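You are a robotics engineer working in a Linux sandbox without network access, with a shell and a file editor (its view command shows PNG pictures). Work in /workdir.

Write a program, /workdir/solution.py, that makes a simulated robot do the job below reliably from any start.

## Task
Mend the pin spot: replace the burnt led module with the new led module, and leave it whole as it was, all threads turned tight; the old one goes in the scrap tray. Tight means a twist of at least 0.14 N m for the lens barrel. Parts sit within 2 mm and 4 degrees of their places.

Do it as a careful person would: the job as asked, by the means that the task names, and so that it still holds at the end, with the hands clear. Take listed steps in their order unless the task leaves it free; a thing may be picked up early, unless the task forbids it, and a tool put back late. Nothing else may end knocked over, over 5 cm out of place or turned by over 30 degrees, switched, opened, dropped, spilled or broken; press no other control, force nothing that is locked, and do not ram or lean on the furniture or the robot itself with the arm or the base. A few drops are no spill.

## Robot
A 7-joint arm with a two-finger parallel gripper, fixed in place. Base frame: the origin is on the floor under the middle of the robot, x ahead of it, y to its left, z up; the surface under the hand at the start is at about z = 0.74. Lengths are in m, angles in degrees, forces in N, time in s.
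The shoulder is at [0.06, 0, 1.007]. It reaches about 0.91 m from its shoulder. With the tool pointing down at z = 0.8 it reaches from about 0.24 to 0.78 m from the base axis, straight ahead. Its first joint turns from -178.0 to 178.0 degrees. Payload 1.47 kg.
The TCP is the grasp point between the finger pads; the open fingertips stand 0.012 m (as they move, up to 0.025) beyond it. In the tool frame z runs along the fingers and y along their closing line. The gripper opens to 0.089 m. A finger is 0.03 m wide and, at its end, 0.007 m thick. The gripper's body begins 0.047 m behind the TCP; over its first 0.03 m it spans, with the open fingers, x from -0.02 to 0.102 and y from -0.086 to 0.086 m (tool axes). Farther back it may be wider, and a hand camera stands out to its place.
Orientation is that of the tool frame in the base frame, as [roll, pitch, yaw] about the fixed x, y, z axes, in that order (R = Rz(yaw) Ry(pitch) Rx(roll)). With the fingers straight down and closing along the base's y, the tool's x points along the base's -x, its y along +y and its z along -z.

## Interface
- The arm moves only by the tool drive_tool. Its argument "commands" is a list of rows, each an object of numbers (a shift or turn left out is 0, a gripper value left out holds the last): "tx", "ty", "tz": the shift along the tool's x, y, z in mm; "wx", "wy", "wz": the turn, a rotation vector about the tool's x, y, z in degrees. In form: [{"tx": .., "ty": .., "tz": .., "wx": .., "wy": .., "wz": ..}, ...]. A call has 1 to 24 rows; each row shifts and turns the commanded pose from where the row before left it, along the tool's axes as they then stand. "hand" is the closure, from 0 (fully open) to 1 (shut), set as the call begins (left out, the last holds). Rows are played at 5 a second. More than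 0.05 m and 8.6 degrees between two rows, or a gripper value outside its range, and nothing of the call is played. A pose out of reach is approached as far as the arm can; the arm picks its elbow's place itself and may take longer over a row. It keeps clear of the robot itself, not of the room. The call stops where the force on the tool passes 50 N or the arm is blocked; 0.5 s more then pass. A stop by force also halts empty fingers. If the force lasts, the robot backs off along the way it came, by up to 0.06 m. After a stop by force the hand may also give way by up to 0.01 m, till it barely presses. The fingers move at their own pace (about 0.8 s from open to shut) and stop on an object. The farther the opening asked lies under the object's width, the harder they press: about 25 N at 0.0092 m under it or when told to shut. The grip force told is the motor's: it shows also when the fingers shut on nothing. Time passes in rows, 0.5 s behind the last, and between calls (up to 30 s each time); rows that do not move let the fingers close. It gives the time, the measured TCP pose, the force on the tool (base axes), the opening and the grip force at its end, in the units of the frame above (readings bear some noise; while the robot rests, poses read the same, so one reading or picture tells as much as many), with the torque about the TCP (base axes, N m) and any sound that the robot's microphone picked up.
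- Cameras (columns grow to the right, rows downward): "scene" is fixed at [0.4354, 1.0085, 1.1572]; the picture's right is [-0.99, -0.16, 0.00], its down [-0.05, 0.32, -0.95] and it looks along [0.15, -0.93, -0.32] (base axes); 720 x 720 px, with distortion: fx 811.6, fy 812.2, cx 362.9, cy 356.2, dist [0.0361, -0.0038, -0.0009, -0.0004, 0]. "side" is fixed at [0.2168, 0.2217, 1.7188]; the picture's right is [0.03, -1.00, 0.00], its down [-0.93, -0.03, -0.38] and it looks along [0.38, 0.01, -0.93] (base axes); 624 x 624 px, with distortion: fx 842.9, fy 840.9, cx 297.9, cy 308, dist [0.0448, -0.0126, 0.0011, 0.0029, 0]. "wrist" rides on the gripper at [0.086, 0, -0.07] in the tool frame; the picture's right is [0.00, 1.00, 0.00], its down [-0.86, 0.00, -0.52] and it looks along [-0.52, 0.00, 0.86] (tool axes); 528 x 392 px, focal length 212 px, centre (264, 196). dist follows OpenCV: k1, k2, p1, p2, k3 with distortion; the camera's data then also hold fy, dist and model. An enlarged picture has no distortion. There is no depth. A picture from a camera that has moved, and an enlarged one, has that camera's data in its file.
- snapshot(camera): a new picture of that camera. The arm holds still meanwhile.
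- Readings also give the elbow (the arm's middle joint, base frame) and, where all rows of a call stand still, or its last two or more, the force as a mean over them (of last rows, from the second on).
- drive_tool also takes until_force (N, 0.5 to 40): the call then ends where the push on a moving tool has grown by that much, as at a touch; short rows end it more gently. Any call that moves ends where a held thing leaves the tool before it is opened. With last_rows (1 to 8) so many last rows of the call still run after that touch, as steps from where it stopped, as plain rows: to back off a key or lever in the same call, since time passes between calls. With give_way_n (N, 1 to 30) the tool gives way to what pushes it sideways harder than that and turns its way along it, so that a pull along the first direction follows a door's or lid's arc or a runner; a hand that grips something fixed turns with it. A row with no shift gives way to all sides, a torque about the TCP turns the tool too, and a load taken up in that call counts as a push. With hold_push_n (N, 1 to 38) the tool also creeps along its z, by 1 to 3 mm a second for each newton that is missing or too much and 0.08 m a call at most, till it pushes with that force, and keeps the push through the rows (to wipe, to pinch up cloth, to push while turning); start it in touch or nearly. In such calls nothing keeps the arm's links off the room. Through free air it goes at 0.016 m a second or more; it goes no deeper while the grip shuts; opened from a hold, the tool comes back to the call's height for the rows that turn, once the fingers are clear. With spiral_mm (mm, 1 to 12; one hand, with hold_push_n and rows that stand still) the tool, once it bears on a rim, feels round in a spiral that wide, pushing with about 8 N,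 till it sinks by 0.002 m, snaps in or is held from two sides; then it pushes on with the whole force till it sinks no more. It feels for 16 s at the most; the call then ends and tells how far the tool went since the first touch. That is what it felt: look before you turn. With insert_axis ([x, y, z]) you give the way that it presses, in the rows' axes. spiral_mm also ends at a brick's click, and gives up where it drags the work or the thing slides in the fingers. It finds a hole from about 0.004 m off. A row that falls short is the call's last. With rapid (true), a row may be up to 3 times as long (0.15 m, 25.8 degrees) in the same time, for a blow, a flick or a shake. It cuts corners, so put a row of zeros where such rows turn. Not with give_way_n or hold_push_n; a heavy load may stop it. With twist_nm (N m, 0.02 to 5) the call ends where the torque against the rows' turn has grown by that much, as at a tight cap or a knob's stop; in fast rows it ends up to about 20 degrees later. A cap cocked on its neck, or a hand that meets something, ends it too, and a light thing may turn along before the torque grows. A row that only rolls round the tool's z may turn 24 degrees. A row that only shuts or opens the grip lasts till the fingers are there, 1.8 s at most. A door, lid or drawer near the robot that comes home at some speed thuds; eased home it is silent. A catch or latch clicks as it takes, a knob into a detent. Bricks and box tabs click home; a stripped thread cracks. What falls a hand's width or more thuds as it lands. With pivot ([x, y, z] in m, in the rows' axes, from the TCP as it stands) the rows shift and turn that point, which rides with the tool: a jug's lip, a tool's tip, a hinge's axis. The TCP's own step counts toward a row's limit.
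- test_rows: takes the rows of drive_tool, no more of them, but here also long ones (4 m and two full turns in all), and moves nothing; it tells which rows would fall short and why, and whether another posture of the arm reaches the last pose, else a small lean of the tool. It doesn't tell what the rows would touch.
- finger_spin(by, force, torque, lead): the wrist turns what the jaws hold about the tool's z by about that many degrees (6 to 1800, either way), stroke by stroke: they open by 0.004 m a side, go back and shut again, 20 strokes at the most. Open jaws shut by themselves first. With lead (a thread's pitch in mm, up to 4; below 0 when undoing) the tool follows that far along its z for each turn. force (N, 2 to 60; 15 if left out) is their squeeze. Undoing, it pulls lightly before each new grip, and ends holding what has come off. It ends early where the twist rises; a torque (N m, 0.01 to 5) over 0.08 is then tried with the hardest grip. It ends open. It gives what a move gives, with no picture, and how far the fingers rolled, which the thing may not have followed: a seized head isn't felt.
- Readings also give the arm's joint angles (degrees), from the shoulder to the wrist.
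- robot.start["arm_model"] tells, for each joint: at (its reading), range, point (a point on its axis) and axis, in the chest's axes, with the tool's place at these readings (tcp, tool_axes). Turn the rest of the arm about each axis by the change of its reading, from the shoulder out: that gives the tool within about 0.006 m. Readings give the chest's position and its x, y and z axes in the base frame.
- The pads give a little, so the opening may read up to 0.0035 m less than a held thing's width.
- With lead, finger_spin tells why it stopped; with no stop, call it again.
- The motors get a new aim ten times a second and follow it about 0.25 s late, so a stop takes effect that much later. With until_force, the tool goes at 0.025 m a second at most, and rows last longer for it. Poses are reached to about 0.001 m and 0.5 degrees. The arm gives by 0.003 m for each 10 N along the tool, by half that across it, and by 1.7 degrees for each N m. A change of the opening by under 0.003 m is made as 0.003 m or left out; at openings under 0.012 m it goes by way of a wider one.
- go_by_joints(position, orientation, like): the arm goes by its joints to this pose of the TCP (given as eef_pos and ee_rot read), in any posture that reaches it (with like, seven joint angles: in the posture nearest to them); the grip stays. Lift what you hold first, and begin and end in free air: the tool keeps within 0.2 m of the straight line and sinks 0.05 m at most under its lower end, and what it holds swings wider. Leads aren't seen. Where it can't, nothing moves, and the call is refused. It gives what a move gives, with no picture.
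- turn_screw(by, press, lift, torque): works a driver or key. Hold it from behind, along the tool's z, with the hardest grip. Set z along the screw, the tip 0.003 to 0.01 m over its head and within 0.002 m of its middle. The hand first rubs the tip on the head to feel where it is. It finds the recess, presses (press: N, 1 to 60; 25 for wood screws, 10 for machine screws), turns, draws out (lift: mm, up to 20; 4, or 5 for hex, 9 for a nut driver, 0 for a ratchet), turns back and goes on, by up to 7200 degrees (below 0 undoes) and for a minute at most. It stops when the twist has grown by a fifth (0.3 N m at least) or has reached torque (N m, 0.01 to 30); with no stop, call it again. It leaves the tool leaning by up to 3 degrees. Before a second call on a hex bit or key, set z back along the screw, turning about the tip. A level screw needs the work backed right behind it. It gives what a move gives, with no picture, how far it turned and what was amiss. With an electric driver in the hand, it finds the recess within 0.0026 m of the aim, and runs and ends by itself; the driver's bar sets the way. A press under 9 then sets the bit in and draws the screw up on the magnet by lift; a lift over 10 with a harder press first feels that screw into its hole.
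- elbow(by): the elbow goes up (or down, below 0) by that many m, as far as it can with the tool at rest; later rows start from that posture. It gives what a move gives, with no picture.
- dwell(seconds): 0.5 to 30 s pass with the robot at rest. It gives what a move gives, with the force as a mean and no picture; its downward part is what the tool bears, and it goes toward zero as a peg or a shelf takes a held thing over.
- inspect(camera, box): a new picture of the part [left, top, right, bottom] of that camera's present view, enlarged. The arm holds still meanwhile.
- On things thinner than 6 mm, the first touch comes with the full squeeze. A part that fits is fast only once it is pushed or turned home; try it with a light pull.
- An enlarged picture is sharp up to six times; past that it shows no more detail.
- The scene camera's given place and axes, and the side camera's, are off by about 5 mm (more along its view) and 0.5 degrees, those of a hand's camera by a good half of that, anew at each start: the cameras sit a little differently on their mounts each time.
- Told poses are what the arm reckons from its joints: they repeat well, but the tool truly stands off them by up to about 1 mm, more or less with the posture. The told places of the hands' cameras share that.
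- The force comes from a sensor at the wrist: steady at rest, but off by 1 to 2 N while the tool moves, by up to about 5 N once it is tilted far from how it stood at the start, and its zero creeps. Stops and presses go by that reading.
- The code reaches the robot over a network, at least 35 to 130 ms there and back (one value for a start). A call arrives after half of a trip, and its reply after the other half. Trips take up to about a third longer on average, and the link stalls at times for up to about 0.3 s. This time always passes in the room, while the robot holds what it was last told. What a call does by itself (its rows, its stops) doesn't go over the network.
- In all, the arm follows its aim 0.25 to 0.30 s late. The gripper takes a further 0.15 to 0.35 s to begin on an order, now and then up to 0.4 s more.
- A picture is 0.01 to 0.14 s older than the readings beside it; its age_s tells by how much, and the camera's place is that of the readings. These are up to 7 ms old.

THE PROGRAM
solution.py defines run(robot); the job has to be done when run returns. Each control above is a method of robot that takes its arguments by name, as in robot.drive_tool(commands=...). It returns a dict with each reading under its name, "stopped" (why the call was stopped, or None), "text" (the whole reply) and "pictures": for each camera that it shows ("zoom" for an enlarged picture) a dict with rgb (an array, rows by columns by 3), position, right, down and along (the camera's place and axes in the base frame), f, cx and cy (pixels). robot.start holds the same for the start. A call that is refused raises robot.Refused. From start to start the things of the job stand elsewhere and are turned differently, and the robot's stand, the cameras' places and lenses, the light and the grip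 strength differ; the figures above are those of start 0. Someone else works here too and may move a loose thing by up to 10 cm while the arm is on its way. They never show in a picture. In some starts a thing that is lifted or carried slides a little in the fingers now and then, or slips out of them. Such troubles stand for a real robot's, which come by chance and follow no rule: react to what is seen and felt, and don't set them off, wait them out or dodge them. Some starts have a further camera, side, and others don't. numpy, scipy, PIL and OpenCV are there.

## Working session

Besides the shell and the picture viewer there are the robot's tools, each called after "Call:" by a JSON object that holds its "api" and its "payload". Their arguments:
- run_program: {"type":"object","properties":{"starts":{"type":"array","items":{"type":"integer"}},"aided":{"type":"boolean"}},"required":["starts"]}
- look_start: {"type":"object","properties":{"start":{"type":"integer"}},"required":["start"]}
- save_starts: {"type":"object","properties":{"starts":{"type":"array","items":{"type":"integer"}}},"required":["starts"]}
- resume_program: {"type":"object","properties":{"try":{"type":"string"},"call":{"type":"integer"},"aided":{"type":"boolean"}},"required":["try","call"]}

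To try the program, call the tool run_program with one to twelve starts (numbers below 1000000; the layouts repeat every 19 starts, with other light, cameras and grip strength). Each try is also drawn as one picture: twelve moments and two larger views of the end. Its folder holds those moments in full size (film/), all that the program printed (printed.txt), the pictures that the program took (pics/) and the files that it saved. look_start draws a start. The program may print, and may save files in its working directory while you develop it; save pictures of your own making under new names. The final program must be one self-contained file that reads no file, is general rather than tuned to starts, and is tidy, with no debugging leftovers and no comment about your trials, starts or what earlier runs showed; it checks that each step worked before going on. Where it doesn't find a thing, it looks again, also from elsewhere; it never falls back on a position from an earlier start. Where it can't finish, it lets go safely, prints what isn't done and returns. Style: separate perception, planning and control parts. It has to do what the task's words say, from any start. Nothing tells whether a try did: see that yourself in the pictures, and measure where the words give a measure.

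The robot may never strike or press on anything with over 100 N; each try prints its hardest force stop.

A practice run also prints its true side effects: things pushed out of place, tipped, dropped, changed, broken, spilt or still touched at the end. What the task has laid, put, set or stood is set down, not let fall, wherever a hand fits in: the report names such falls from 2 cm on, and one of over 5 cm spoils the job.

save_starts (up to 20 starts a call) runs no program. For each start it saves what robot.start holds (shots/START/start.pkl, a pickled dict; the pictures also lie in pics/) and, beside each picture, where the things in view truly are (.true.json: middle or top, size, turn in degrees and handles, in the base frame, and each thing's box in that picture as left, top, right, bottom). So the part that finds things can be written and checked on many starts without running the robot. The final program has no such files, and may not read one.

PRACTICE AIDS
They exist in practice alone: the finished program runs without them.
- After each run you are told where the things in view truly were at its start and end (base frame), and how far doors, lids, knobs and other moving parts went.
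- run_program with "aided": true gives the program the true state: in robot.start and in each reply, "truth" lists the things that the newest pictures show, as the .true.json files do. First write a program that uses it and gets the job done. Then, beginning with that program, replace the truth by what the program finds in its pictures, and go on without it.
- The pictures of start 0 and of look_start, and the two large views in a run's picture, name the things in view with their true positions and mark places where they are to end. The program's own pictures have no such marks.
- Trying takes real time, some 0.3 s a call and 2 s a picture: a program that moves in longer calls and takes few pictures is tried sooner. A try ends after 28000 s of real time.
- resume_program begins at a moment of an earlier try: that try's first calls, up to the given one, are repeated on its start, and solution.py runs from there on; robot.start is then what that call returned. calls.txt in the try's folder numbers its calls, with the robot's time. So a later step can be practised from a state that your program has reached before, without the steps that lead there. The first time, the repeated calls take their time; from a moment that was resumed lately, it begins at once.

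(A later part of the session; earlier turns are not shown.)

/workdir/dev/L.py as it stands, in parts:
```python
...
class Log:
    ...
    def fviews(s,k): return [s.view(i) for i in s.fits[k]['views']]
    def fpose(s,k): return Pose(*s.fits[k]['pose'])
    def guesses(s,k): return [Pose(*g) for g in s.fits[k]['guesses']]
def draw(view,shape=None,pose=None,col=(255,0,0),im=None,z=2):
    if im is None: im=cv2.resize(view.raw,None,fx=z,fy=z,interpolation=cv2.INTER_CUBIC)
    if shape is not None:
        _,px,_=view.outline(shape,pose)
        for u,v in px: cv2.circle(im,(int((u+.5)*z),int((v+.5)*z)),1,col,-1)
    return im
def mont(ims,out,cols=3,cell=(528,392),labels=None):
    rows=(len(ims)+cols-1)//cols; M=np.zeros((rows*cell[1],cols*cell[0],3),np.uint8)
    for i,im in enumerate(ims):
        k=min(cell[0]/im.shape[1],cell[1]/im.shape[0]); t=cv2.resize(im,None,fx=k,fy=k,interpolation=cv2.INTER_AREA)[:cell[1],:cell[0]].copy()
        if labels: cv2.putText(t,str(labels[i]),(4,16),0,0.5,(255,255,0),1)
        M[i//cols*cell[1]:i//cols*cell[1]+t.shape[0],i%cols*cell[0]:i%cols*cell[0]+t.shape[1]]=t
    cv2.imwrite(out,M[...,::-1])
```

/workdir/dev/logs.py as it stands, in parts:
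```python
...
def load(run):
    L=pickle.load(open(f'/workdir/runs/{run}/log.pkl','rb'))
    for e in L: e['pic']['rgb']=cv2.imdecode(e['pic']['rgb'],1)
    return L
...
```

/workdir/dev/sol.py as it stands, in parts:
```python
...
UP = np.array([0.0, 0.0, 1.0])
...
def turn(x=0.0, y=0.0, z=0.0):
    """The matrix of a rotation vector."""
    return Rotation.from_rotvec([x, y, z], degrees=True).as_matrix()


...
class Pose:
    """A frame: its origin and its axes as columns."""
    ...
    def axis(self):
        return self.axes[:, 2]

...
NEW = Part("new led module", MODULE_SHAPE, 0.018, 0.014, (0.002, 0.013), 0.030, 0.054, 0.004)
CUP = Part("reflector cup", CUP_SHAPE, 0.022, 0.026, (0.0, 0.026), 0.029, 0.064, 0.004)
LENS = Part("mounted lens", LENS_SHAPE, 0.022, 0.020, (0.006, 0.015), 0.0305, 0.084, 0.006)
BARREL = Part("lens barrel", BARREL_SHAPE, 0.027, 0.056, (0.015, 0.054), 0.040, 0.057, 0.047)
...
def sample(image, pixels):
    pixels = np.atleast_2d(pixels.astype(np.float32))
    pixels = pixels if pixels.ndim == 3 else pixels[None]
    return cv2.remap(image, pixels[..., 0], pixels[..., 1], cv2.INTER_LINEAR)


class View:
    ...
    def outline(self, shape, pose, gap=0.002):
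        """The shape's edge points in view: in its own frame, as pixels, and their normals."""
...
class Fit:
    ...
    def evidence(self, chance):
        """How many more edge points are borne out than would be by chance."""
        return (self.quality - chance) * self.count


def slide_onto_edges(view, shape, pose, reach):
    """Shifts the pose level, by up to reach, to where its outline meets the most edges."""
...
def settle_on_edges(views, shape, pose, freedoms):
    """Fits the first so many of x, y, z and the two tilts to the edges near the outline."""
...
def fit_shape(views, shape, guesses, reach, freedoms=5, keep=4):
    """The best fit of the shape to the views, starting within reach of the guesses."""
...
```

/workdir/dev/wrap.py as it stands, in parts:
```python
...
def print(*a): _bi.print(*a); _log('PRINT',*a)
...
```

```bash
cd /workdir; n=$(grep -n "PRINT Trying" runs/016_start17/trace.txt | head -1 | cut -d: -f1); sed -n "$((n-6)),$((n+135))p" runs/016_start17/trace.txt | grep -v "^[0-9]* follow_route<travel<\(survey\|look_at\)" | cut -c1-190
```

```text
107 pick<take_apart 4 {'until_force': 6} 184.2 [0.6397, 0.2504, 0.846] [179.8, -0.2, 133.6] F [-0.2, -0.1, -0.2] Tz 0.01 w 0.0428 23.1   J [29.2, 38.5, -8.0, 83.1, 6.1, 58.7, -113.7]
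      TRUE reflector cup [0.64, 0.25, 0.83] foot 0.817 yaw -90.0 tilt 0
108 follow_route<travel<approach 12  187.3 [0.4671, 0.1256, 0.7843] [-179.9, 0.1, 134.1] F [0.0, -0.1, -0.2] Tz 0.01 w 0.0428 22.8   J [26.3, 11.2, -8.9, 138.0, 3.0, 31.1, -119.0]
      TRUE reflector cup [0.467, 0.126, 0.768] foot 0.755 yaw -90.0 tilt 1
110 follow_route<travel<set_down 4  188.8 [0.43, 0.1658, 0.7792] [-179.9, 0.2, 134.1] F [0.0, 0.1, 0.2] Tz 0.01 w 0.0236 0.0 stopped in row 4: the held thing left the tool; the commanded pos
      TRUE reflector cup [0.453, 0.142, 0.753] foot 0.74 yaw -87.0 tilt 0
PRINT Trying again: the part slipped out of the fingers.
111 recover<take_apart 8  191.1 [0.43, 0.1657, 0.7792] [-179.9, 0.1, 134.1] F [-0.2, -0.1, 0.3] Tz 0.02 w 0.0236 0.1   J [30.6, 8.8, -6.2, 142.4, 1.6, 28.9, -111.1]
112 recover<take_apart 1 {'hand': 0.4} 192.5 [0.43, 0.1657, 0.7792] [-179.9, 0.1, 134.1] F [-0.1, -0.1, 0.2] Tz 0.01 w 0.0536 0.1   J [30.6, 8.8, -6.2, 142.4, 1.6, 28.9, -111.1]
113 recover<take_apart 6 {'until_force': 8} 194.3 [0.4296, 0.1658, 0.8091] [-179.9, 0.1, 134.1] F [-0.2, 0.0, -0.1] Tz 0.01 w 0.0536 0.1   J [30.5, 4.0, -6.3, 141.8, 0.5, 34.3, -110.2]
   MAP 4 lamp [0.6398 0.2506 0.7399] tray [0.66   0.055  0.7399] parts ['burnt', 'new', 'lens', 'mounted'] strays [[0.453, 0.143], [0.66, -0.385], [1.081, 0.75], [0.272, -0.459], [0.812, 0.1
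   FIT 14 examine<search<locate CUP_SHAPE q 0.72 [0.4529 0.1421 0.766 ] tilt 179.8 off [ 0.3 -0.8 26.1] rel [ 0.2  0.5 93.8]
123 follow_route<travel<pick 19 {'hand': 0.33} 218.8 [0.4523, 0.1428, 0.7918] [-179.7, 0.0, 139.8] F [-0.2, -0.1, 0.1] Tz 0.02 w 0.0596 0.1   J [27.5, 8.6, -7.3, 139.5, 1.7, 32.1, -121.0]
124 pick<take_apart 6 {'until_force': 5} 220.6 [0.4523, 0.1427, 0.7661] [-179.7, 0.0, 139.7] F [0.3, 0.3, -0.1] Tz 0.02 w 0.0596 0.1   J [26.9, 12.8, -6.6, 139.8, 2.8, 27.7, -121.7]
125 pick<take_apart 1 {'hand': 0.73} 221.9 [0.4521, 0.1427, 0.7657] [-180.0, 0.5, 139.8] F [0.2, -0.1, 0.3] Tz 0.02 w 0.0428 23.0   J [27.2, 12.7, -6.7, 140.2, 2.3, 27.0, -121.2]
126 pick<take_apart 4 {'until_force': 6} 223.3 [0.452, 0.1426, 0.7775] [-179.9, 0.4, 139.7] F [-0.1, 0.0, 0.0] Tz 0.01 w 0.0428 22.7   J [27.2, 10.7, -6.9, 140.2, 1.8, 29.0, -120.8]
      TRUE reflector cup [0.453, 0.142, 0.765] foot 0.752 yaw -87.0 tilt 0
127 follow_route<travel<approach 7  225.4 [0.5476, -0.0019, 0.7803] [179.8, 0.6, 143.6] F [-0.3, 0.0, 0.0] Tz 0.02 w 0.0428 22.7   J [9.5, 20.5, -9.7, 125.1, 5.8, 34.3, -147.9]
      TRUE reflector cup [0.548, -0.003, 0.768] foot 0.754 yaw -83.0 tilt 0
129 follow_route<travel<set_down 4  226.9 [0.5035, 0.0313, 0.7753] [179.9, 0.2, 143.7] F [-0.1, -0.1, 0.0] Tz 0.02 w 0.0428 22.5   J [12.9, 15.1, -8.6, 134.3, 4.3, 30.6, -142.8]
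      TRUE reflector cup [0.504, 0.031, 0.763] foot 0.749 yaw -83.0 tilt 0
   FIT 15 look_at_load<set_down<park CUP_SHAPE q 0.55 [0.5043 0.0304 0.7757] tilt 179.5 off [-0.  -0.3  0.1] rel [-1.2 -0.2 -0.4]
131 follow_route<travel<set_down 3  228.4 [0.5041, 0.0313, 0.773] [-179.7, 0.4, 143.7] F [-0.1, -0.1, 0.1] Tz 0.02 w 0.0428 23.6   J [13.1, 15.6, -8.6, 134.1, 3.5, 30.4, -142.0]
      TRUE reflector cup [0.505, 0.03, 0.76] foot 0.747 yaw -83.0 tilt 0
132 set_down<park<take_apart 8 {'until_force': 3} 230.3 [0.5038, 0.0312, 0.7658] [-179.7, 0.4, 143.7] F [-0.9, -0.2, 0.7] Tz 0.02 w 0.0428 23.0 stopped in row 6: the force on the tool change
      TRUE reflector cup [0.505, 0.03, 0.753] foot 0.74 yaw -83.0 tilt 0
133 release<set_down<park 1 {'hand': 0.38} 231.5 [0.5039, 0.0312, 0.7657] [-179.7, 0.4, 143.7] F [-0.2, 0.2, 0.0] Tz 0.01 w 0.0552 0.1   J [12.8, 16.6, -8.3, 134.2, 3.8, 29.3, -142.2]
      TRUE reflector cup [0.508, 0.035, 0.754] foot 0.74 yaw -82.0 tilt 2
134 release<set_down<park 4  232.9 [0.5037, 0.0311, 0.7983] [-179.7, 0.4, 143.7] F [-0.1, 0.1, 0.1] Tz 0.01 w 0.0548 0.1   J [13.0, 11.8, -8.7, 133.8, 2.3, 34.4, -141.1]
      TRUE reflector cup [0.508, 0.035, 0.753] foot 0.74 yaw -81.0 tilt 0
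   FIT 16 examine<search<locate CUP_SHAPE q 0.73 [0.5084 0.0357 0.7663] tilt 179.9 off [ 3.8  5.3 26.1] rel [ 5.8 -2.5 94.2]
140 follow_route<travel<pick 3 {'hand': 0.33} 245.5 [0.4958, 0.0298, 0.8176] [180.0, 0.3, 24.9] F [-0.2, -0.2, 0.0] Tz 0.02 w 0.06 0.0   J [15.3, 8.1, -11.3, 134.6, 2.4, 37.6, -22.7]
141 follow_route<travel<pick 15 {'hand': 0.33} 249.2 [0.4963, 0.0296, 0.7952] [180.0, -62.1, 24.4] F [0.2, 0.0, -0.3] Tz 0.01 w 0.06 0.1   J [-3.9, 9.8, -3.2, 155.1, 142.5, 49.9, -169.2]
142 pick<take_apart 6 {'until_force': 5} 251.0 [0.4966, 0.0305, 0.7675] [-179.9, -62.2, 24.3] F [0.1, -0.1, -0.4] Tz 0.02 w 0.06 0.0   J [-4.1, 16.4, -3.6, 153.7, 144.1, 54.5, -172.5]
143 pick<take_apart 1 {'hand': 0.73} 252.4 [0.4965, 0.0305, 0.7674] [-179.9, -62.1, 24.3] F [0.1, -0.3, -0.3] Tz 0.03 w 0.0423 23.3   J [-4.1, 16.4, -3.6, 153.7, 144.1, 54.5, -172.5]
144 pick<take_apart 4 {'until_force': 6} 253.8 [0.4962, 0.0301, 0.7795] [-179.9, -62.1, 24.3] F [0.0, 0.0, -0.7] Tz -0.01 w 0.0423 23.2   J [-3.9, 13.5, -3.5, 154.4, 143.4, 52.5, -171.0]
      TRUE reflector cup [0.508, 0.035, 0.765] foot 0.752 yaw -81.0 tilt 0
145 follow_route<travel<set_down 15  257.5 [0.4967, 0.0299, 0.83] [179.9, 0.1, 24.4] F [0.1, -0.1, -0.2] Tz 0.01 w 0.0423 22.6   J [8.2, 6.4, -4.2, 134.2, 0.5, 39.5, -20.8]
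      TRUE reflector cup [0.491, 0.027, 0.812] foot 0.782 yaw -73.0 tilt 62
146 follow_route<travel<set_down 7  259.5 [0.5332, 0.0055, 0.7846] [180.0, 27.8, 20.1] F [0.2, 0.0, -0.5] Tz 0.01 w 0.0423 23.1   J [10.9, 35.6, -8.1, 97.9, -3.3, 73.5, -15.2]
      TRUE reflector cup [0.52, 0.0, 0.772] foot 0.745 yaw -70.0 tilt 90
   FIT 17 look_at_load<set_down<park CUP_SHAPE q 0.51 [0.5318 0.0051 0.7719] tilt 89.8 off [-0.5  0.2  0.3] rel [ 4.6 -0.1 11.9]
148 follow_route<travel<set_down 3  261.0 [0.5336, 0.0058, 0.7831] [180.0, 27.8, 20.1] F [-0.2, -0.1, -0.2] Tz 0.01 w 0.0423 23.1   J [10.9, 35.9, -8.0, 97.8, -3.2, 73.3, -15.2]
      TRUE reflector cup [0.52, 0.001, 0.77] foot 0.743 yaw -70.0 tilt 90
149 set_down<park<take_apart 9 {'until_force': 3} 263.0 [0.5341, 0.0053, 0.7743] [180.0, 27.8, 20.1] F [-0.2, -0.3, 0.6] Tz 0.0 w 0.0423 23.2 stopped in row 7: the force on the tool changed 
      TRUE reflector cup [0.521, 0.0, 0.761] foot 0.734 yaw -70.0 tilt 90
150 release<set_down<park 1 {'hand': 0.38} 264.3 [0.5341, 0.0053, 0.7743] [180.0, 27.8, 20.1] F [-0.1, -0.3, 0.0] Tz 0.0 w 0.0552 0.0   J [10.7, 36.8, -7.9, 97.8, -3.2, 72.3, -15.2]
151 release<set_down<park 5  265.9 [0.5333, 0.0051, 0.8203] [180.0, 27.8, 20.1] F [-0.3, -0.3, -0.1] Tz 0.0 w 0.0552 0.1   J [10.9, 32.2, -8.1, 96.9, -3.7, 77.8, -15.4]
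   FIT 18 examine<search<locate CUP_SHAPE q 0.75 [ 0.5086 -0.0042  0.7616] tilt 89.6 off [-11.9  -4.7  21.8] rel [-13.   -2.1  97.8]
158 follow_route<travel<pick 4 {'hand': 0.33} 283.4 [0.5205, -0.0002, 0.8104] [179.9, -0.1, 19.9] F [-0.2, -0.2, 0.1] Tz 0.01 w 0.06 0.1   J [3.3, 12.4, -3.3, 130.2, 1.1, 37.3, -20.7]
159 pick<take_apart 8 {'until_force': 5} 285.6 [0.5208, 0.0002, 0.7721] [179.9, -0.1, 19.9] F [-0.1, -0.1, 0.3] Tz 0.02 w 0.06 0.0   J [3.0, 17.7, -2.9, 130.8, 1.7, 31.4, -21.1]
160 pick<take_apart 1 {'hand': 0.73} 287.0 [0.5207, 0.0002, 0.772] [179.9, -0.1, 19.9] F [-0.4, -0.2, 0.1] Tz 0.01 w 0.0423 23.5   J [3.0, 17.7, -2.9, 130.8, 1.7, 31.4, -21.1]
161 pick<take_apart 4 {'until_force': 6} 288.4 [0.5203, 0.0, 0.784] [179.9, -0.1, 19.9] F [-0.4, -0.3, -0.2] Tz 0.01 w 0.0423 22.9   J [3.1, 16.0, -3.0, 130.7, 1.5, 33.2, -21.0]
      TRUE reflector cup [0.521, 0.0, 0.773] foot 0.746 yaw -70.0 tilt 90
162 follow_route<travel<approach 24  293.9 [0.5625, -0.015, 0.7874] [179.8, 0.1, 131.9] F [-0.4, 0.0, 0.0] Tz 0.01 w 0.0423 22.6   J [-16.6, 22.4, 15.2, 121.0, -9.4, 37.4, -127.0]
      TRUE reflector cup [0.562, -0.015, 0.777] foot 0.75 yaw 42.0 tilt 90
163 follow_route<travel<approach 7  295.9 [0.5721, -0.0188, 0.7876] [179.8, 0.4, 159.9] F [-0.1, -0.3, -0.1] Tz 0.01 w 0.0423 23.0   J [-19.3, 24.1, 17.7, 118.9, -11.5, 38.1, -154.0]
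      TRUE reflector cup [0.572, -0.019, 0.777] foot 0.75 yaw 70.0 tilt 91
165 follow_route<travel<set_down 4  297.5 [0.5199, 0.0003, 0.7824] [179.8, 0.4, 159.9] F [0.2, -0.6, -0.1] Tz 0.0 w 0.0423 22.9   J [-19.7, 17.0, 19.3, 131.0, -10.2, 32.9, -152.5]
      TRUE reflector cup [0.52, 0.0, 0.772] foot 0.745 yaw 70.0 tilt 91
   FIT 19 look_at_load<set_down<park CUP_SHAPE q 0.68 [ 0.5322 -0.0044  0.7717] tilt 90.1 off [ 0.1 -0.3 -0.4] rel [-13.1  -0.2  10.8]
167 follow_route<travel<set_down 3  299.0 [0.5197, 0.0002, 0.7808] [179.8, 0.4, 159.9] F [-0.1, -0.4, 0.2] Tz 0.01 w 0.0423 22.9   J [-19.6, 17.2, 19.3, 131.0, -10.4, 32.7, -152.3]
      TRUE reflector cup [0.52, 0.0, 0.77] foot 0.743 yaw 70.0 tilt 91
168 set_down<park<take_apart 9 {'until_force': 3} 301.0 [0.5201, 0.0001, 0.7721] [179.8, 0.4, 159.9] F [-0.2, -0.2, 0.6] Tz 0.01 w 0.0423 22.7 stopped in row 7: the force on the tool changed
      TRUE reflector cup [0.52, 0.0, 0.761] foot 0.734 yaw 70.0 tilt 91
169 release<set_down<park 1 {'hand': 0.38} 302.2 [0.5201, 0.0001, 0.7721] [179.8, 0.4, 159.9] F [-0.3, -0.2, 0.0] Tz 0.01 w 0.0548 0.1   J [-19.3, 18.5, 18.8, 131.0, -11.3, 31.5, -151.7]
      TRUE reflector cup [0.52, 0.0, 0.761] foot 0.734 yaw 70.0 tilt 90
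170 release<set_down<park 4  303.6 [0.5196, 0.0006, 0.816] [179.8, 0.4, 159.9] F [-0.3, -0.3, 0.1] Tz 0.0 w 0.0548 0.0   J [-20.9, 12.2, 21.0, 130.5, -7.1, 37.9, -154.7]
   FIT 20 examine<search<locate CUP_SHAPE q 0.79 [ 0.5323 -0.0041  0.7613] tilt 89.9 off [12.1 -4.  21.9] rel [ 8.5  9.9 97.8]
176 follow_route<travel<pick 13 {'hand': 0.33} 317.9 [0.503, 0.0064, 0.8164] [179.9, -0.1, -19.9] F [-0.3, -0.1, 0.1] Tz 0.01 w 0.06 0.1   J [-7.1, 9.0, 8.0, 133.7, -2.3, 37.4, 22.5]
177 follow_route<travel<pick 16 {'hand': 0.33} 321.8 [0.5037, 0.0069, 0.8127] [179.7, -62.1, -20.1] F [-0.2, -0.3, -0.3] Tz 0.05 w 0.06 0.1   J [6.3, 6.6, 5.1, 154.4, -140.0, 47.0, 165.7]
178 pick<take_apart 10 {'until_force': 5} 324.4 [0.5039, 0.0059, 0.7677] [179.8, -62.1, -19.8] F [0.0, -0.2, 0.1] Tz 0.04 w 0.06 0.1   J [6.5, 16.9, 5.6, 152.6, -143.8, 54.3, 171.4]
179 pick<take_apart 1 {'hand': 0.73} 325.8 [0.5038, 0.0059, 0.7677] [179.8, -62.1, -19.8] F [0.1, -0.1, -0.1] Tz 0.04 w 0.0423 22.9   J [6.5, 16.9, 5.6, 152.6, -143.8, 54.3, 171.4]
180 pick<take_apart 4 {'until_force': 6} 327.3 [0.5039, 0.006, 0.7798] [179.8, -62.1, -19.8] F [0.1, -0.3, -0.1] Tz 0.03 w 0.0423 23.3   J [6.3, 14.1, 5.6, 153.2, -143.1, 52.3, 170.0]
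      TRUE reflector cup [0.52, 0.0, 0.773] foot 0.746 yaw 70.0 tilt 90
181 follow_route<travel<set_down 15  330.9 [0.5032, 0.007, 0.8294] [179.9, 0.1, -20.2] F [-0.2, -0.2, -0.2] Tz 0.0 w 0.0423 23.1   J [-7.3, 7.4, 8.2, 133.0, -1.8, 39.8, 22.4]
      TRUE reflector cup [0.505, 0.006, 0.811] foot 0.787 yaw 56.0 tilt 28
182 follow_route<travel<set_down 7  333.0 [0.511, -0.0037, 0.7801] [-180.0, 28.0, -29.7] F [0.0, 0.1, 0.0] Tz 0.0 w 0.0423 22.5   J [-12.0, 31.5, 7.1, 105.9, 8.1, 68.7, 19.9]
      TRUE reflector cup [0.505, -0.001, 0.762] foot 0.749 yaw 45.0 tilt 0
   FIT 21 look_at_load<set_down<park CUP_SHAPE q 0.64 [ 0.5049 -0.0002  0.7498] tilt 0.5 off [-0.7 -0.  -0.1] rel [ 8.  -0.  30.1]
184 follow_route<travel<set_down 3  334.5 [0.5106, -0.0036, 0.7788] [-179.9, 27.4, -30.1] F [-0.2, -0.1, 0.0] Tz -0.01 w 0.0423 23.3   J [-12.0, 31.0, 7.0, 106.8, 8.3, 67.5, 20.1]
      TRUE reflector cup [0.505, -0.001, 0.761] foot 0.748 yaw 45.0 tilt 1
185 set_down<park<take_apart 9 {'until_force': 3} 336.5 [0.5111, -0.0036, 0.7708] [-179.9, 27.4, -30.1] F [-0.4, -0.1, 0.9] Tz -0.01 w 0.0423 22.7 stopped in row 7: the force on the tool cha
      TRUE reflector cup [0.505, -0.001, 0.753] foot 0.74 yaw 45.0 tilt 1
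186 release<set_down<park 1 {'hand': 0.38} 338.1 [0.5111, -0.0036, 0.7708] [-179.9, 27.4, -30.1] F [0.0, -0.1, 0.1] Tz 0.0 w 0.0548 0.0   J [-11.9, 32.0, 7.0, 106.8, 8.3, 66.6, 20.0]
      TRUE reflector cup [0.506, -0.001, 0.753] foot 0.74 yaw 45.0 tilt 0
187 release<set_down<park 4  339.5 [0.5106, -0.0045, 0.8027] [-179.9, 27.4, -30.1] F [0.0, -0.1, 0.0] Tz -0.01 w 0.0548 0.0   J [-12.1, 28.4, 7.0, 106.4, 8.5, 70.6, 20.3]
   FIT 22 check<locate<take_apart CUP_SHAPE q 0.86 [ 0.5054 -0.0004  0.7403] tilt 0.3 off [ 0.1 -0.2 -0.2] rel [-0.9 -0.2 71.3]
   MAP 5 lamp [0.6398 0.2506 0.7399] tray [0.66   0.055  0.7399] parts ['burnt', 'new', 'lens', 'mounted', 'reflector'] strays [[1.078, -0.003], [0.66, -0.384], [1.081, 0.75], [0.281, -0.459
   FIT 23 check<locate<scrap_burnt_module MODULE_SHAPE q 0.71 [0.6402 0.2502 0.7937] tilt 0.7 off [ 0.5 -0.4 -0.2] rel [-0.7  0.5 59.1]
198 follow_route<travel<pick 3 {'hand': 0.42} 359.8 [0.6392, 0.2503, 0.8369] [179.4, -0.1, 133.2] F [-0.4, -0.3, 0.1] Tz 0.0 w 0.052 0.1   J [2.1, 42.1, 28.8, 83.9, -21.7, 59.1, -97.5]
199 pick<scrap_burnt_module 3 {'until_force': 5} 361.1 [0.6398, 0.2501, 0.824] [179.3, 0.1, 133.5] F [-0.2, -0.1, -0.1] Tz 0.01 w 0.052 0.1   J [2.3, 43.0, 28.3, 84.5, -22.4, 57.4, -97.5]
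200 pick<scrap_burnt_module 1 {'hand': 0.82} 362.5 [0.6403, 0.25, 0.824] [179.2, 0.2, 133.6] F [-0.5, -0.5, 0.4] Tz 0.01 w 0.036 22.8   J [2.3, 43.0, 28.3, 84.5, -22.5, 57.3, -97.5]
201 pick<scrap_burnt_module 4 {'until_force': 6} 363.9 [0.6399, 0.2497, 0.8357] [179.2, 0.2, 133.6] F [-0.3, -0.5, -0.2] Tz 0.0 w 0.036 22.6   J [2.1, 42.0, 28.7, 84.2, -22.0, 58.5, -97.8]
      TRUE burnt led module [0.64, 0.25, 0.813] foot 0.806 yaw -90.0 tilt 0
202 follow_route<travel<approach 12  367.0 [0.6553, -0.0004, 0.8074] [179.7, 0.0, 85.5] F [-0.3, -0.2, -0.1] Tz 0.0 w 0.036 22.8   J [-14.2, 35.6, 16.9, 96.4, -12.8, 49.7, -77.5]
      TRUE burnt led module [0.656, 0.0, 0.784] foot 0.777 yaw -138.0 tilt 1
204 follow_route<travel<set_down 6  368.9 [0.6604, 0.0548, 0.7843] [179.9, 0.4, 85.4] F [-0.2, -0.1, -0.1] Tz 0.01 w 0.036 22.8   J [-8.5, 39.4, 16.7, 94.1, -14.5, 48.6, -71.1]
      TRUE burnt led module [0.66, 0.055, 0.761] foot 0.754 yaw -138.0 tilt 1
   FIT 24 look_at_load<set_down<scrap MODULE_SHAPE q 0.85 [0.6601 0.055  0.7542] tilt 1.2 off [-0.   0.   0.2] rel [ 0.3 -0.3 30.1]
206 follow_route<travel<set_down 3  370.4 [0.6601, 0.0549, 0.7823] [179.0, -0.2, 85.4] F [-0.4, -0.1, 0.1] Tz 0.01 w 0.036 22.8   J [-8.9, 39.0, 16.8, 95.5, -14.4, 46.6, -71.2]
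      TRUE burnt led module [0.661, 0.055, 0.759] foot 0.752 yaw -138.0 tilt 0
207 set_down<scrap<scrap_burnt_module 9 {'until_force': 3} 372.3 [0.6599, 0.055, 0.7741] [179.1, -0.2, 85.4] F [0.2, -0.2, 0.7] Tz 0.01 w 0.036 22.8 stopped in row 7: the force on the tool c
      TRUE burnt led module [0.66, 0.055, 0.751] foot 0.744 yaw -138.0 tilt 0
208 release<set_down<scrap 1 {'hand': 0.47} 373.5 [0.6599, 0.055, 0.7741] [179.1, -0.2, 85.4] F [-0.2, -0.1, 0.4] Tz 0.01 w 0.0467 0.1   J [-8.8, 39.8, 16.6, 95.6, -14.7, 45.8, -71.1]
209 release<set_down<scrap 3  374.7 [0.6599, 0.0549, 0.7922] [179.1, -0.2, 85.4] F [-0.1, 0.0, 0.0] Tz 0.0 w 0.0467 0.1   J [-9.1, 37.9, 17.1, 95.5, -14.1, 47.7, -71.4]
   FIT 25 check<locate<scrap_burnt_module MODULE_SHAPE q 0.90 [0.6603 0.0555 0.7436] tilt 0.0 off [ 0.3  0.1 -0.4] rel [ 0.3  0.6 59. ]
   MAP 6 lamp [0.6398 0.2506 0.7399] tray [0.66   0.055  0.7399] parts ['new', 'lens', 'mounted', 'reflector', 'burnt'] strays [[0.657, -0.387], [1.081, 0.75], [0.27, -0.458]]
   FIT 26 check<locate<put_together MODULE_SHAPE q 0.91 [0.5342 0.1474 0.7407] tilt 0.3 off [0.2 0.2 0.4] rel [-0.4  0.9 58.4]
219 follow_route<travel<pick 3 {'hand': 0.42} 390.4 [0.5342, 0.1471, 0.7829] [179.8, -0.2, 137.4] F [-0.4, -0.5, 0.2] Tz 0.01 w 0.0516 0.0   J [-16.1, 25.7, 33.9, 121.8, -22.3, 38.5, -104.6]
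220 pick<put_together 3 {'until_force': 5} 391.6 [0.5339, 0.1473, 0.7709] [179.8, -0.2, 137.4] F [-0.4, -0.4, 0.3] Tz 0.0 w 0.0516 0.1   J [-15.3, 27.3, 32.8, 121.8, -23.8, 37.1, -103.6]
221 pick<put_together 1 {'hand': 0.82} 392.9 [0.5339, 0.1473, 0.7709] [179.7, -0.2, 137.4] F [-0.4, -0.4, 0.3] Tz 0.01 w 0.0356 22.7   J [-15.3, 27.3, 32.8, 121.8, -23.8, 37.0, -103.6]
222 pick<put_together 4 {'until_force': 6} 394.3 [0.5336, 0.1478, 0.7823] [179.8, -0.2, 137.4] F [-0.5, -0.4, -0.1] Tz 0.0 w 0.0356 22.3   J [-16.1, 25.7, 33.9, 121.8, -22.4, 38.4, -104.5]
      TRUE new led module [0.534, 0.147, 0.759] foot 0.752 yaw 143.0 tilt 0
223 follow_route<travel<approach 9  396.8 [0.6771, 0.2101, 0.843] [179.8, 0.2, 133.3] F [-0.3, 0.0, -0.1] Tz 0.01 w 0.0356 22.8   J [-1.0, 46.6, 29.7, 75.3, -23.8, 63.9, -102.1]
      TRUE new led module [0.677, 0.21, 0.819] foot 0.812 yaw 139.0 tilt 0
   FIT 27 sight_lamp<insert<put_together BODY_SHAPE q 0.54 [0.6399 0.2507 0.7399] tilt 0.0 off [0.2 0.  0. ] rel [ 55.4   0.4 102.9]
225 follow_route<travel<insert 4  398.3 [0.6389, 0.2508, 0.8359] [-180.0, -0.2, 133.5] F [-0.3, -0.2, -0.2] Tz 0.0 w 0.0356 23.0   J [1.0, 43.2, 30.8, 82.9, -23.5, 60.5, -96.9]
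```

```bash
cd /workdir/dev; cat > /tmp/a.py <<'E'
from L import *
L=Log('016_start17'); ims=[]
for k in (14,16):
    vs=L.fviews(k); p=L.fpose(k)
    fl=p@Pose(CUP.height*UP,turn(y=180))
    a=settle_on_edges(vs,CUP.shape,p,5); b=settle_on_edges(vs,CUP.shape,fl,5)
    print(k,'inv',a.quality,a.count,a.evidence(.45),'up',b.quality,b.count,b.evidence(.45),b.pose.point,b.pose.tilt)
    for v in vs:
        r=[slide_onto_edges(v,CUP.shape,g,0.04) for g in L.guesses(k)]
        o=sorted(range(len(r)),key=lambda i:-r[i].evidence(.2))
        print([(i,round(r[i].pose.tilt),round(r[i].evidence(.2))) for i in o[:12]], o.index(0),o.index(1))
        ims+= [v.raw,draw(v,CUP.shape,a.pose),draw(v,CUP.shape,b.pose)]
mont(ims,'/tmp/m.png')
E
PYTHONPATH=/workdir/dev python /tmp/a.py; cat flipcheck.py; cat ident.py | head -60
```

```text
from L import *
P={'MODULE_SHAPE':NEW,'CUP_SHAPE':CUP,'LENS_SHAPE':LENS,'BARREL_SHAPE':BARREL}
res={}
for run in sys.argv[1:]:
    l=Log(run)
    for k,f in enumerate(l.fits):
        if f['tag'].startswith('check') and f['q']>.6 and l.fpose(k).tilt<10:
            part=P[f['shape']]; vs=l.fviews(k); G=l.guesses(k)
            a=fit_shape(vs,part.shape,G[:3],f['reach']); b=fit_shape(vs,part.shape,G[3:],f['reach'])
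            res.setdefault(f['shape'],[]).append('%.2f:%d/%d'%(a.quality,a.evidence(.45),b.evidence(.45)))
for k,v in res.items(): print(k,' '.join(v))
from rings import *
import time
P=dict(module=NEW,burnt=BURNT,cup=CUP,lens=LENS,barrel=BARREL)
rng=np.random.default_rng(0)
for name,views,pose,fr,run,k in items:
    if name=='body' or len(views)<2: continue
    vs=[views[0],views[2]] if len(views)>2 else views
    point=P[name].middle(pose)*[1,1,0]+np.r_[rng.uniform(-.015,.015,2),.74]
    o=[]
    for n,part in P.items():
        if n=='burnt' and name!='burnt' or n=='module' and name=='burnt': continue
        t=time.time()
        f=fit_shape(vs,part.shape,[part.resting(point,a) for a in all_attitudes()],0.04,keep=10)
        if n==name:
            g=fit_shape(vs,part.shape,[pose@Pose(part.height*UP,turn(y=180))],0.01)
            me='q%.2f ev%3.0f (flip %3.0f) dpos %.1f dang %.1f %s %.1fs'%(f.quality,f.evidence(.45),g.evidence(.45),1000*np.linalg.norm(f.pose.point-pose.point),np.degrees(np.arccos(min(1,f.pose.axis@pose.axis))),looks_scorched(vs,part,f.pose),time.time()-t)
        else: o.append('%s %.2f/%.0f'%(n,f.quality,f.evidence(.45)))
    print(run[-6:],k,name,'tilt %.0f'%pose.tilt,me,'|',' '.join(o),flush=True)Traceback (most recent call last):
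  File "/tmp/a.py", line 1, in <module>
    from L import *
  File "/workdir/dev/L.py", line 1, in <module>
    import pickle, sys, cv2, numpy as np
ModuleNotFoundError: No module named 'cv2'
```

View /tmp/m.png

```text
The path /tmp/m.png does not exist. Please provide a valid path.
```

```bash
cd /workdir/dev; echo $PYTHONPATH; cp /tmp/a.py _a.py; python _a.py
```

```text
14 inv 0.7176735578646085 455 121.79146882839687 up 0.7134877906848346 454 119.6234569709149 [0.4529 0.1421 0.74  ] 0.18034735484527112
[(0, 0, 105), (1, 180, 79), (7, 20, 67), (5, 20, 65), (4, 20, 62), (8, 20, 60), (6, 20, 58), (91, 160, 57), (2, 20, 57), (97, 160, 56), (15, 45, 54), (93, 160, 54)] 0 1
[(0, 0, 106), (1, 180, 85), (2, 20, 68), (4, 20, 62), (11, 45, 62), (9, 20, 61), (96, 160, 61), (12, 45, 60), (3, 20, 60), (94, 160, 59), (5, 20, 59), (7, 20, 57)] 0 1
16 inv 0.7343689457967075 447 127.11291877112826 up 0.7192999954846189 457 123.07009793647082 [0.5084 0.0357 0.7402] 0.24994179208342382
[(0, 0, 104), (1, 180, 82), (4, 20, 67), (9, 20, 60), (5, 20, 59), (96, 160, 59), (6, 20, 59), (3, 20, 58), (7, 20, 58), (2, 20, 56), (15, 45, 56), (16, 45, 56)] 0 1
[(0, 0, 101), (1, 180, 80), (2, 20, 73), (11, 45, 67), (4, 20, 66), (9, 20, 62), (3, 20, 61), (5, 20, 61), (94, 160, 61), (90, 160, 60), (10, 45, 60), (91, 160, 59)] 0 1
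```

View /tmp/m.png

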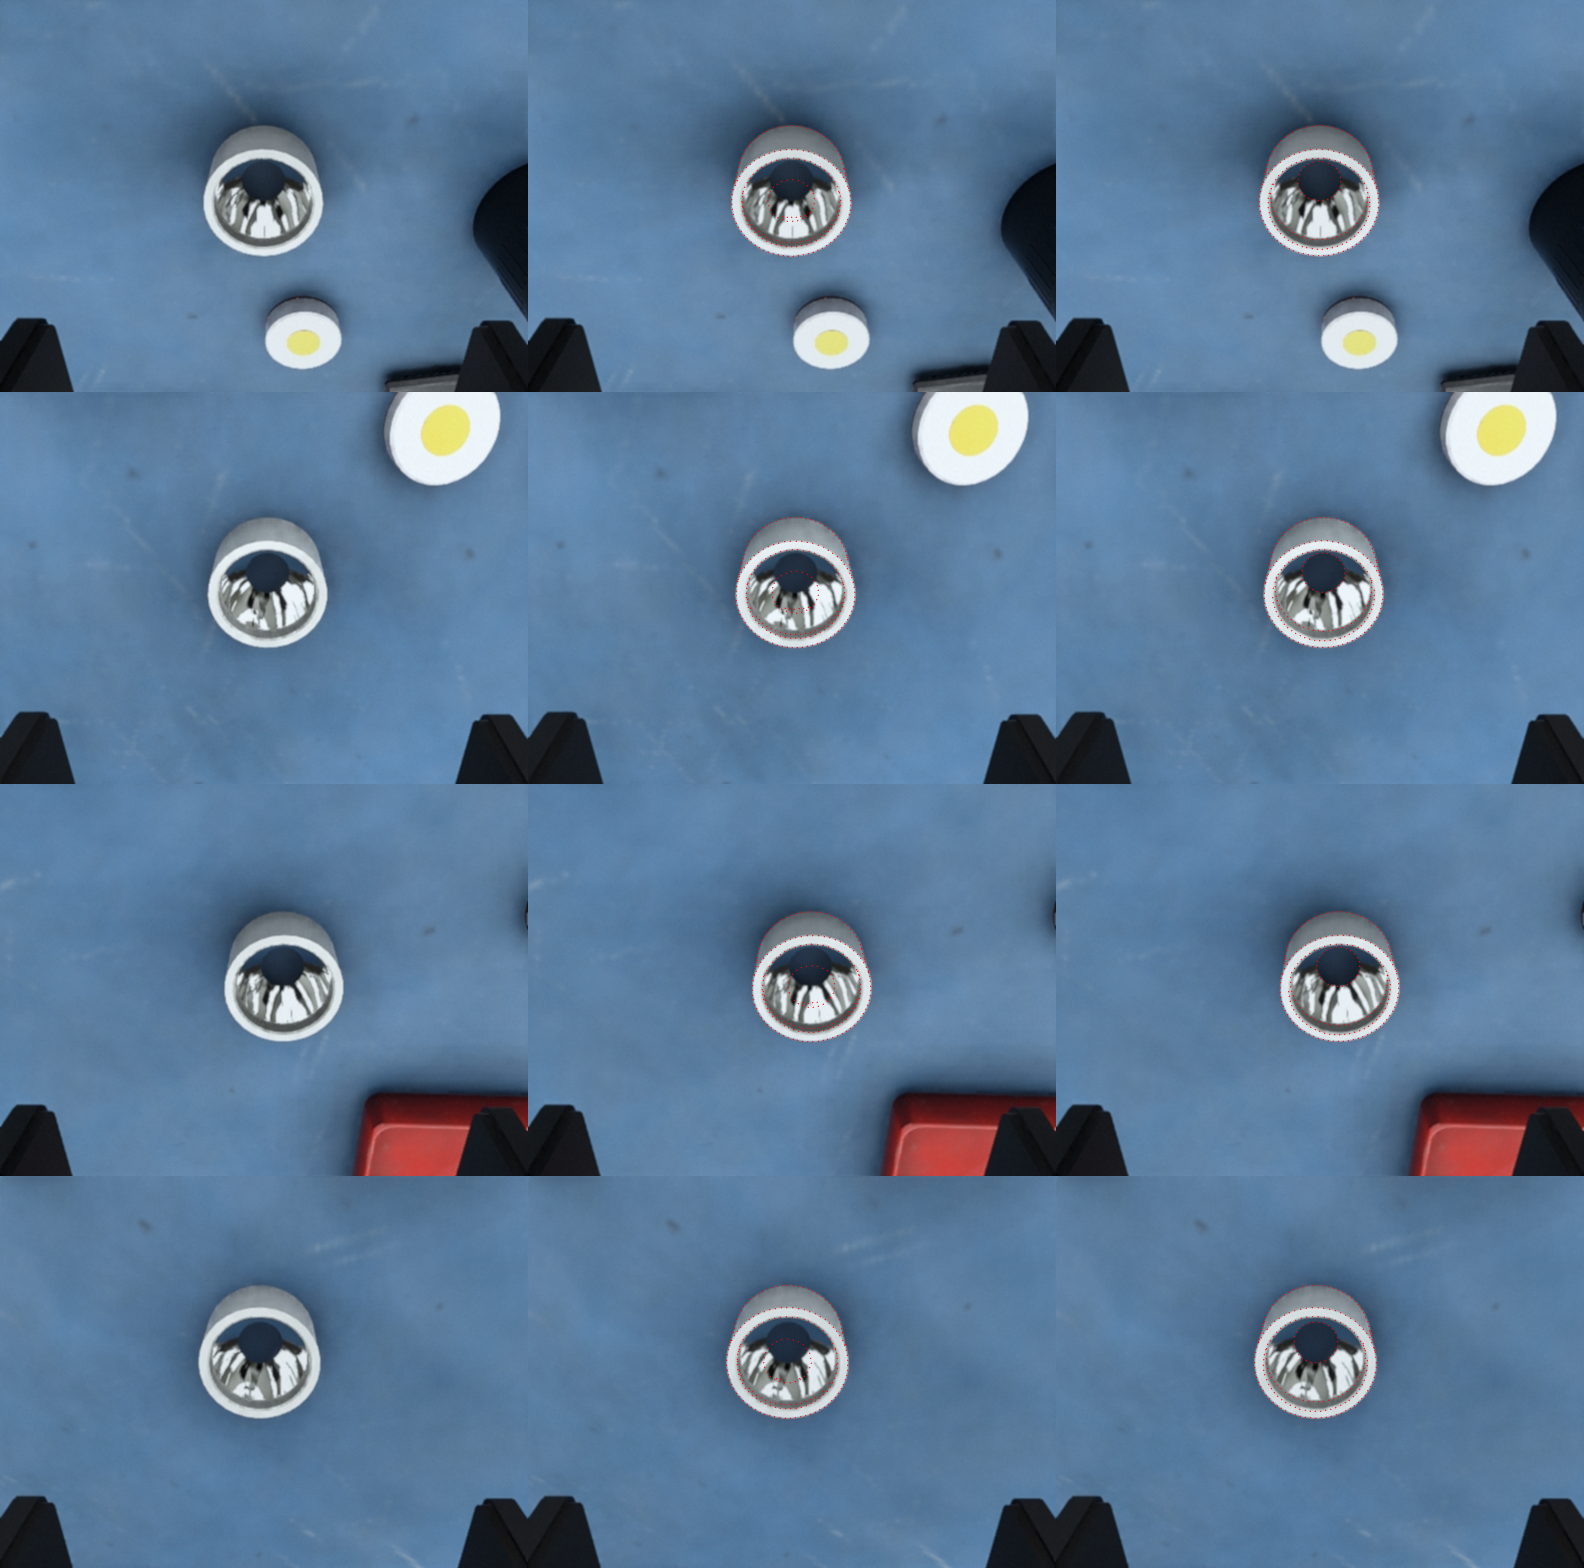

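```bash
cd /workdir/dev; cat rings.py | head -50; ls ../runs | tr '\n' ' '
```

```text
import sys; sys.path.insert(0,'/workdir/dev')
from L import *
S=dict(module=MODULE_SHAPE,cup=CUP_SHAPE,lens=LENS_SHAPE,barrel=BARREL_SHAPE,body=BODY_SHAPE)
S['burnt']=Shape(S['module'].profiles,S['module'].rings.copy(),S['module'].walls)
H=dict(module=.014,burnt=.014,cup=.026,lens=.020,barrel=.056)
items=[]
for run in ('012_start2','012_start6','013_start3','013_start6'):
    l=Log(run)
    for k,f in enumerate(l.fits):
        if f['q']<0.6 or f['tag'].startswith(('calib','look_at_load')): continue
        r=np.array(f['raw'][0][0]); R,h=r[:,0].max(),np.ptp(r[:,1])
        name='barrel' if R>26 else 'module' if R<19 else 'cup' if h>24 else 'lens'
        pose=l.fpose(k); views=l.fviews(k)
        if f['shape']=='STACK': pose=pose@Pose(H[name]*UP,turn(y=180))
        if name=='module' and looks_scorched(views,BURNT,pose): name='burnt'
        fr=5
        if pose.tilt<8:
            z=min((.74,.794,.804,.824,.791,.797),key=lambda z:abs(z-pose.point[2])); pose=Pose(np.r_[pose.point[:2],z]); fr=2
        elif pose.tilt>172: pose=Pose(np.r_[pose.point[:2],.74+H[name]],turn(y=180)); fr=2
        items.append([name,views,pose,fr,run,k])
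    ids=[i for i,v in enumerate(l.d['views']) if v['tag']=='look_at'][:3]
    t=l.view(ids[0]).truth['pin spot body']['centre']
    items.append(['body',[l.view(i) for i in ids],Pose([t[0],t[1],.74]),2,run,-1])
def refit():
    for it in items:
        f=fit_shape(it[1],S[it[0]],[it[2]],0.003,it[3]); it[2]=f.pose; it[6:]=[f.quality]
if __name__=='__main__':
  for rep in range(4):
    if rep: refit()
    else:
        for it in items:
            if it[0]!='body': it[2]=fit_shape(it[1],S[it[0]],[it[2]],0.003,it[3]).pose
    for name,sh in S.items():
        out=[]
        for j,(r,h) in enumerate(sh.rings):
            one=Shape(sh.profiles,[(r,h)],[]); A=[];b=[];w=[]
            for it in items:
                if it[0]!=name: continue
                for v in it[1]:
                    P,px,n=v.outline(one,it[2])
                    if len(P)<3: continue
                    q,c=v.nearest_edges(px,n,[5,3,2.5,2][rep])
                    dr=((v.project(it[2].carry(P+unit(P*[1,1,0])*1e-3))-px)*n).sum(1); dh=((v.project(it[2].carry(P+UP*1e-3))-px)*n).sum(1)
                    A.append(np.c_[dr,dh]); b.append(((q-px)*n).sum(1)); w.append(c)
            if not A: out.append("(%.2f,%.2f) hidden"%(r,h)); continue
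            A,b,w=np.vstack(A),np.concatenate(b),np.concatenate(w)
            x=least_squares(lambda x:np.r_[w*(A@x-b),x*1.0],[0,0],loss='cauchy',f_scale=.6).x
            sh.rings[j]+=x; out.append('(%.2f, %.2f) n%d m%.2f'%(*sh.rings[j],len(b),np.mean(w*(np.abs(A@x-b)<1.2))))
        if rep==3: print(name,' | '.join(out))
  ims=[];lab=[]
002_start0 003_start0 004_start0 005_start0 006_start0 007_start0 008_start0 009_start1 009_start12 009_start6 009_start9 010_start13 010_start16 010_start18 010_start2 010_start24 010_start3 010_start4 010_start7 011_start6 012_start2 012_start6 013_start3 013_start6 014_start0 014_start1 014_start12 014_start6 015_start18 015_start3 015_start4 015_start5 015_start7 015_start9 016_start10 016_start11 016_start13 016_start14 016_start15 016_start16 016_start17 016_start19 016_start2 016_start20 016_start21 016_start8 
```

```bash
cd /workdir/dev; cat > data.py <<'E'
from L import *
import glob,os
H=dict(module=.014,cup=.026,lens=.020,barrel=.056)
P=dict(module=NEW,cup=CUP,lens=LENS,barrel=BARREL)
WRONG={('016_start17',14),('016_start17',16)}
def items(runs,tags=('check','examine')):
  for r in runs:
    for d in sorted(glob.glob(f'/workdir/runs/{r}*')):
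        run=os.path.basename(d); l=Log.__new__(Log); l.d=pickle.load(open(d+'/log.pkl','rb')); l.fits=l.d['fits']; l._v={}
        for k,f in enumerate(l.fits):
            if f['q']<0.6 or f['tag'].startswith(('calib','look_at_load','sight')): continue
            r=np.array(f['raw'][0][0]); R,h=r[:,0].max(),np.ptp(r[:,1])
            name='barrel' if R>26 else 'module' if R<19 else 'cup' if h>24 else 'lens'
            pose=l.fpose(k)
            if f['shape']=='STACK' or (run,k) in WRONG: pose=pose@Pose(H[name]*UP,turn(y=180))
            yield run,k,name,l.fviews(k),pose,f['tag']
def flip(part,pose): return pose@Pose(part.height*UP,turn(y=180))
E
cat > _b.py <<'E'
from data import *
def votes(views,shape,pose,blur):
    s=0;n=0
    for v in views:
        _,px,nn=v.outline(shape,pose)
        F=cv2.GaussianBlur(v.edge_field,(0,0),blur) if blur else v.edge_field
        f=sample(F,px)[0]; a,b=nn.T
        s+=(f[:,0]*(a*a-b*b)+f[:,1]*2*a*b).sum(); n+=len(px)
    return s,n
R=[]
for run,k,name,vs,pose,tag in items(['012','013','014','015','016']):
    part=P[name]
    a=fit_shape(vs,part.shape,[pose],0.004); b=fit_shape(vs,part.shape,[flip(part,pose)],0.006)
    if b.pose.axis@pose.axis>0: continue
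    va,vb=votes(vs,part.shape,a.pose,0),votes(vs,part.shape,b.pose,0)
    R.append((name,int(round(pose.tilt/90)),len(vs),run,k,a.quality,a.count,b.quality,b.count,va[0],vb[0]))
pickle.dump(R,open('/tmp/R.pkl','wb'))
E
time python _b.py; cat > _c.py <<'E'
import pickle,numpy as np,collections
R=pickle.load(open('/tmp/R.pkl','rb')); G=collections.defaultdict(list)
for r in R: G[r[:3]].append(r[5:])
for key in sorted(G):
    qa,na,qb,nb,va,vb=np.array(G[key]).T
    o=[]
    for nm,m in (('ev',((qa-.45)*na-(qb-.45)*nb)/na),('v.2',(va-.2*na-vb+.2*nb)/na),('v.4',(va-.4*na-vb+.4*nb)/na)):
        o.append('%s min %5.2f med %5.2f'%(nm,m.min(),np.median(m)))
    print(key,len(qa),' | '.join(o),'vote/n %.2f %.2f  flipped max %.2f'%((va/na).min(),np.median(va/na),(vb/nb).max()))
E
python _c.py
```

```text
('barrel', 0, 1) 170 ev min  0.27 med  0.31 | v.2 min  0.28 med  0.35 | v.4 min  0.24 med  0.31 vote/n 0.69 0.77  flipped max 0.59
('barrel', 0, 2) 1 ev min  0.29 med  0.29 | v.2 min  0.36 med  0.36 | v.4 min  0.33 med  0.33 vote/n 0.79 0.79  flipped max 0.47
('barrel', 1, 4) 4 ev min  0.17 med  0.19 | v.2 min  0.06 med  0.10 | v.4 min  0.06 med  0.09 vote/n 0.74 0.77  flipped max 0.71
('barrel', 2, 4) 2 ev min  0.22 med  0.24 | v.2 min  0.18 med  0.19 | v.4 min  0.22 med  0.23 vote/n 0.83 0.86  flipped max 0.61
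('cup', 0, 1) 99 ev min  0.02 med  0.12 | v.2 min  0.15 med  0.20 | v.4 min  0.16 med  0.22 vote/n 0.80 0.90  flipped max 0.70
('cup', 0, 2) 3 ev min -0.01 med -0.00 | v.2 min  0.18 med  0.18 | v.4 min  0.18 med  0.18 vote/n 0.90 0.90  flipped max 0.74
('cup', 1, 2) 2 ev min  0.04 med  0.06 | v.2 min  0.07 med  0.08 | v.4 min  0.06 med  0.07 vote/n 0.82 0.83  flipped max 0.78
('cup', 1, 4) 1 ev min  0.09 med  0.09 | v.2 min  0.07 med  0.07 | v.4 min  0.07 med  0.07 vote/n 0.81 0.81  flipped max 0.73
('cup', 2, 4) 1 ev min  0.08 med  0.08 | v.2 min  0.14 med  0.14 | v.4 min  0.13 med  0.13 vote/n 0.93 0.93  flipped max 0.81
('lens', 0, 1) 99 ev min  0.22 med  0.40 | v.2 min  0.16 med  0.21 | v.4 min  0.22 med  0.26 vote/n 0.82 0.91  flipped max 0.64
('lens', 0, 2) 2 ev min  0.28 med  0.34 | v.2 min  0.09 med  0.10 | v.4 min  0.16 med  0.16 vote/n 0.89 0.89  flipped max 0.66
('lens', 1, 4) 5 ev min  0.23 med  0.26 | v.2 min  0.20 med  0.23 | v.4 min  0.22 med  0.25 vote/n 0.83 0.85  flipped max 0.61
('lens', 2, 4) 1 ev min  0.30 med  0.30 | v.2 min  0.25 med  0.25 | v.4 min  0.20 med  0.20 vote/n 0.88 0.88  flipped max 0.76
('module', 0, 1) 146 ev min  0.07 med  0.17 | v.2 min  0.12 med  0.19 | v.4 min  0.09 med  0.15 vote/n 0.69 0.89  flipped max 0.95
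('module', 0, 2) 2 ev min  0.16 med  0.19 | v.2 min  0.13 med  0.16 | v.4 min  0.10 med  0.13 vote/n 0.89 0.93  flipped max 0.97
('module', 1, 4) 14 ev min  0.11 med  0.19 | v.2 min  0.14 med  0.22 | v.4 min  0.14 med  0.21 vote/n 0.79 0.83  flipped max 0.66
('module', 2, 4) 3 ev min  0.05 med  0.09 | v.2 min  0.00 med  0.01 | v.4 min  0.05 med  0.05 vote/n 0.92 0.95  flipped max 0.80
real	0m57.906s
user	0m57.497s
sys	0m0.487s
```

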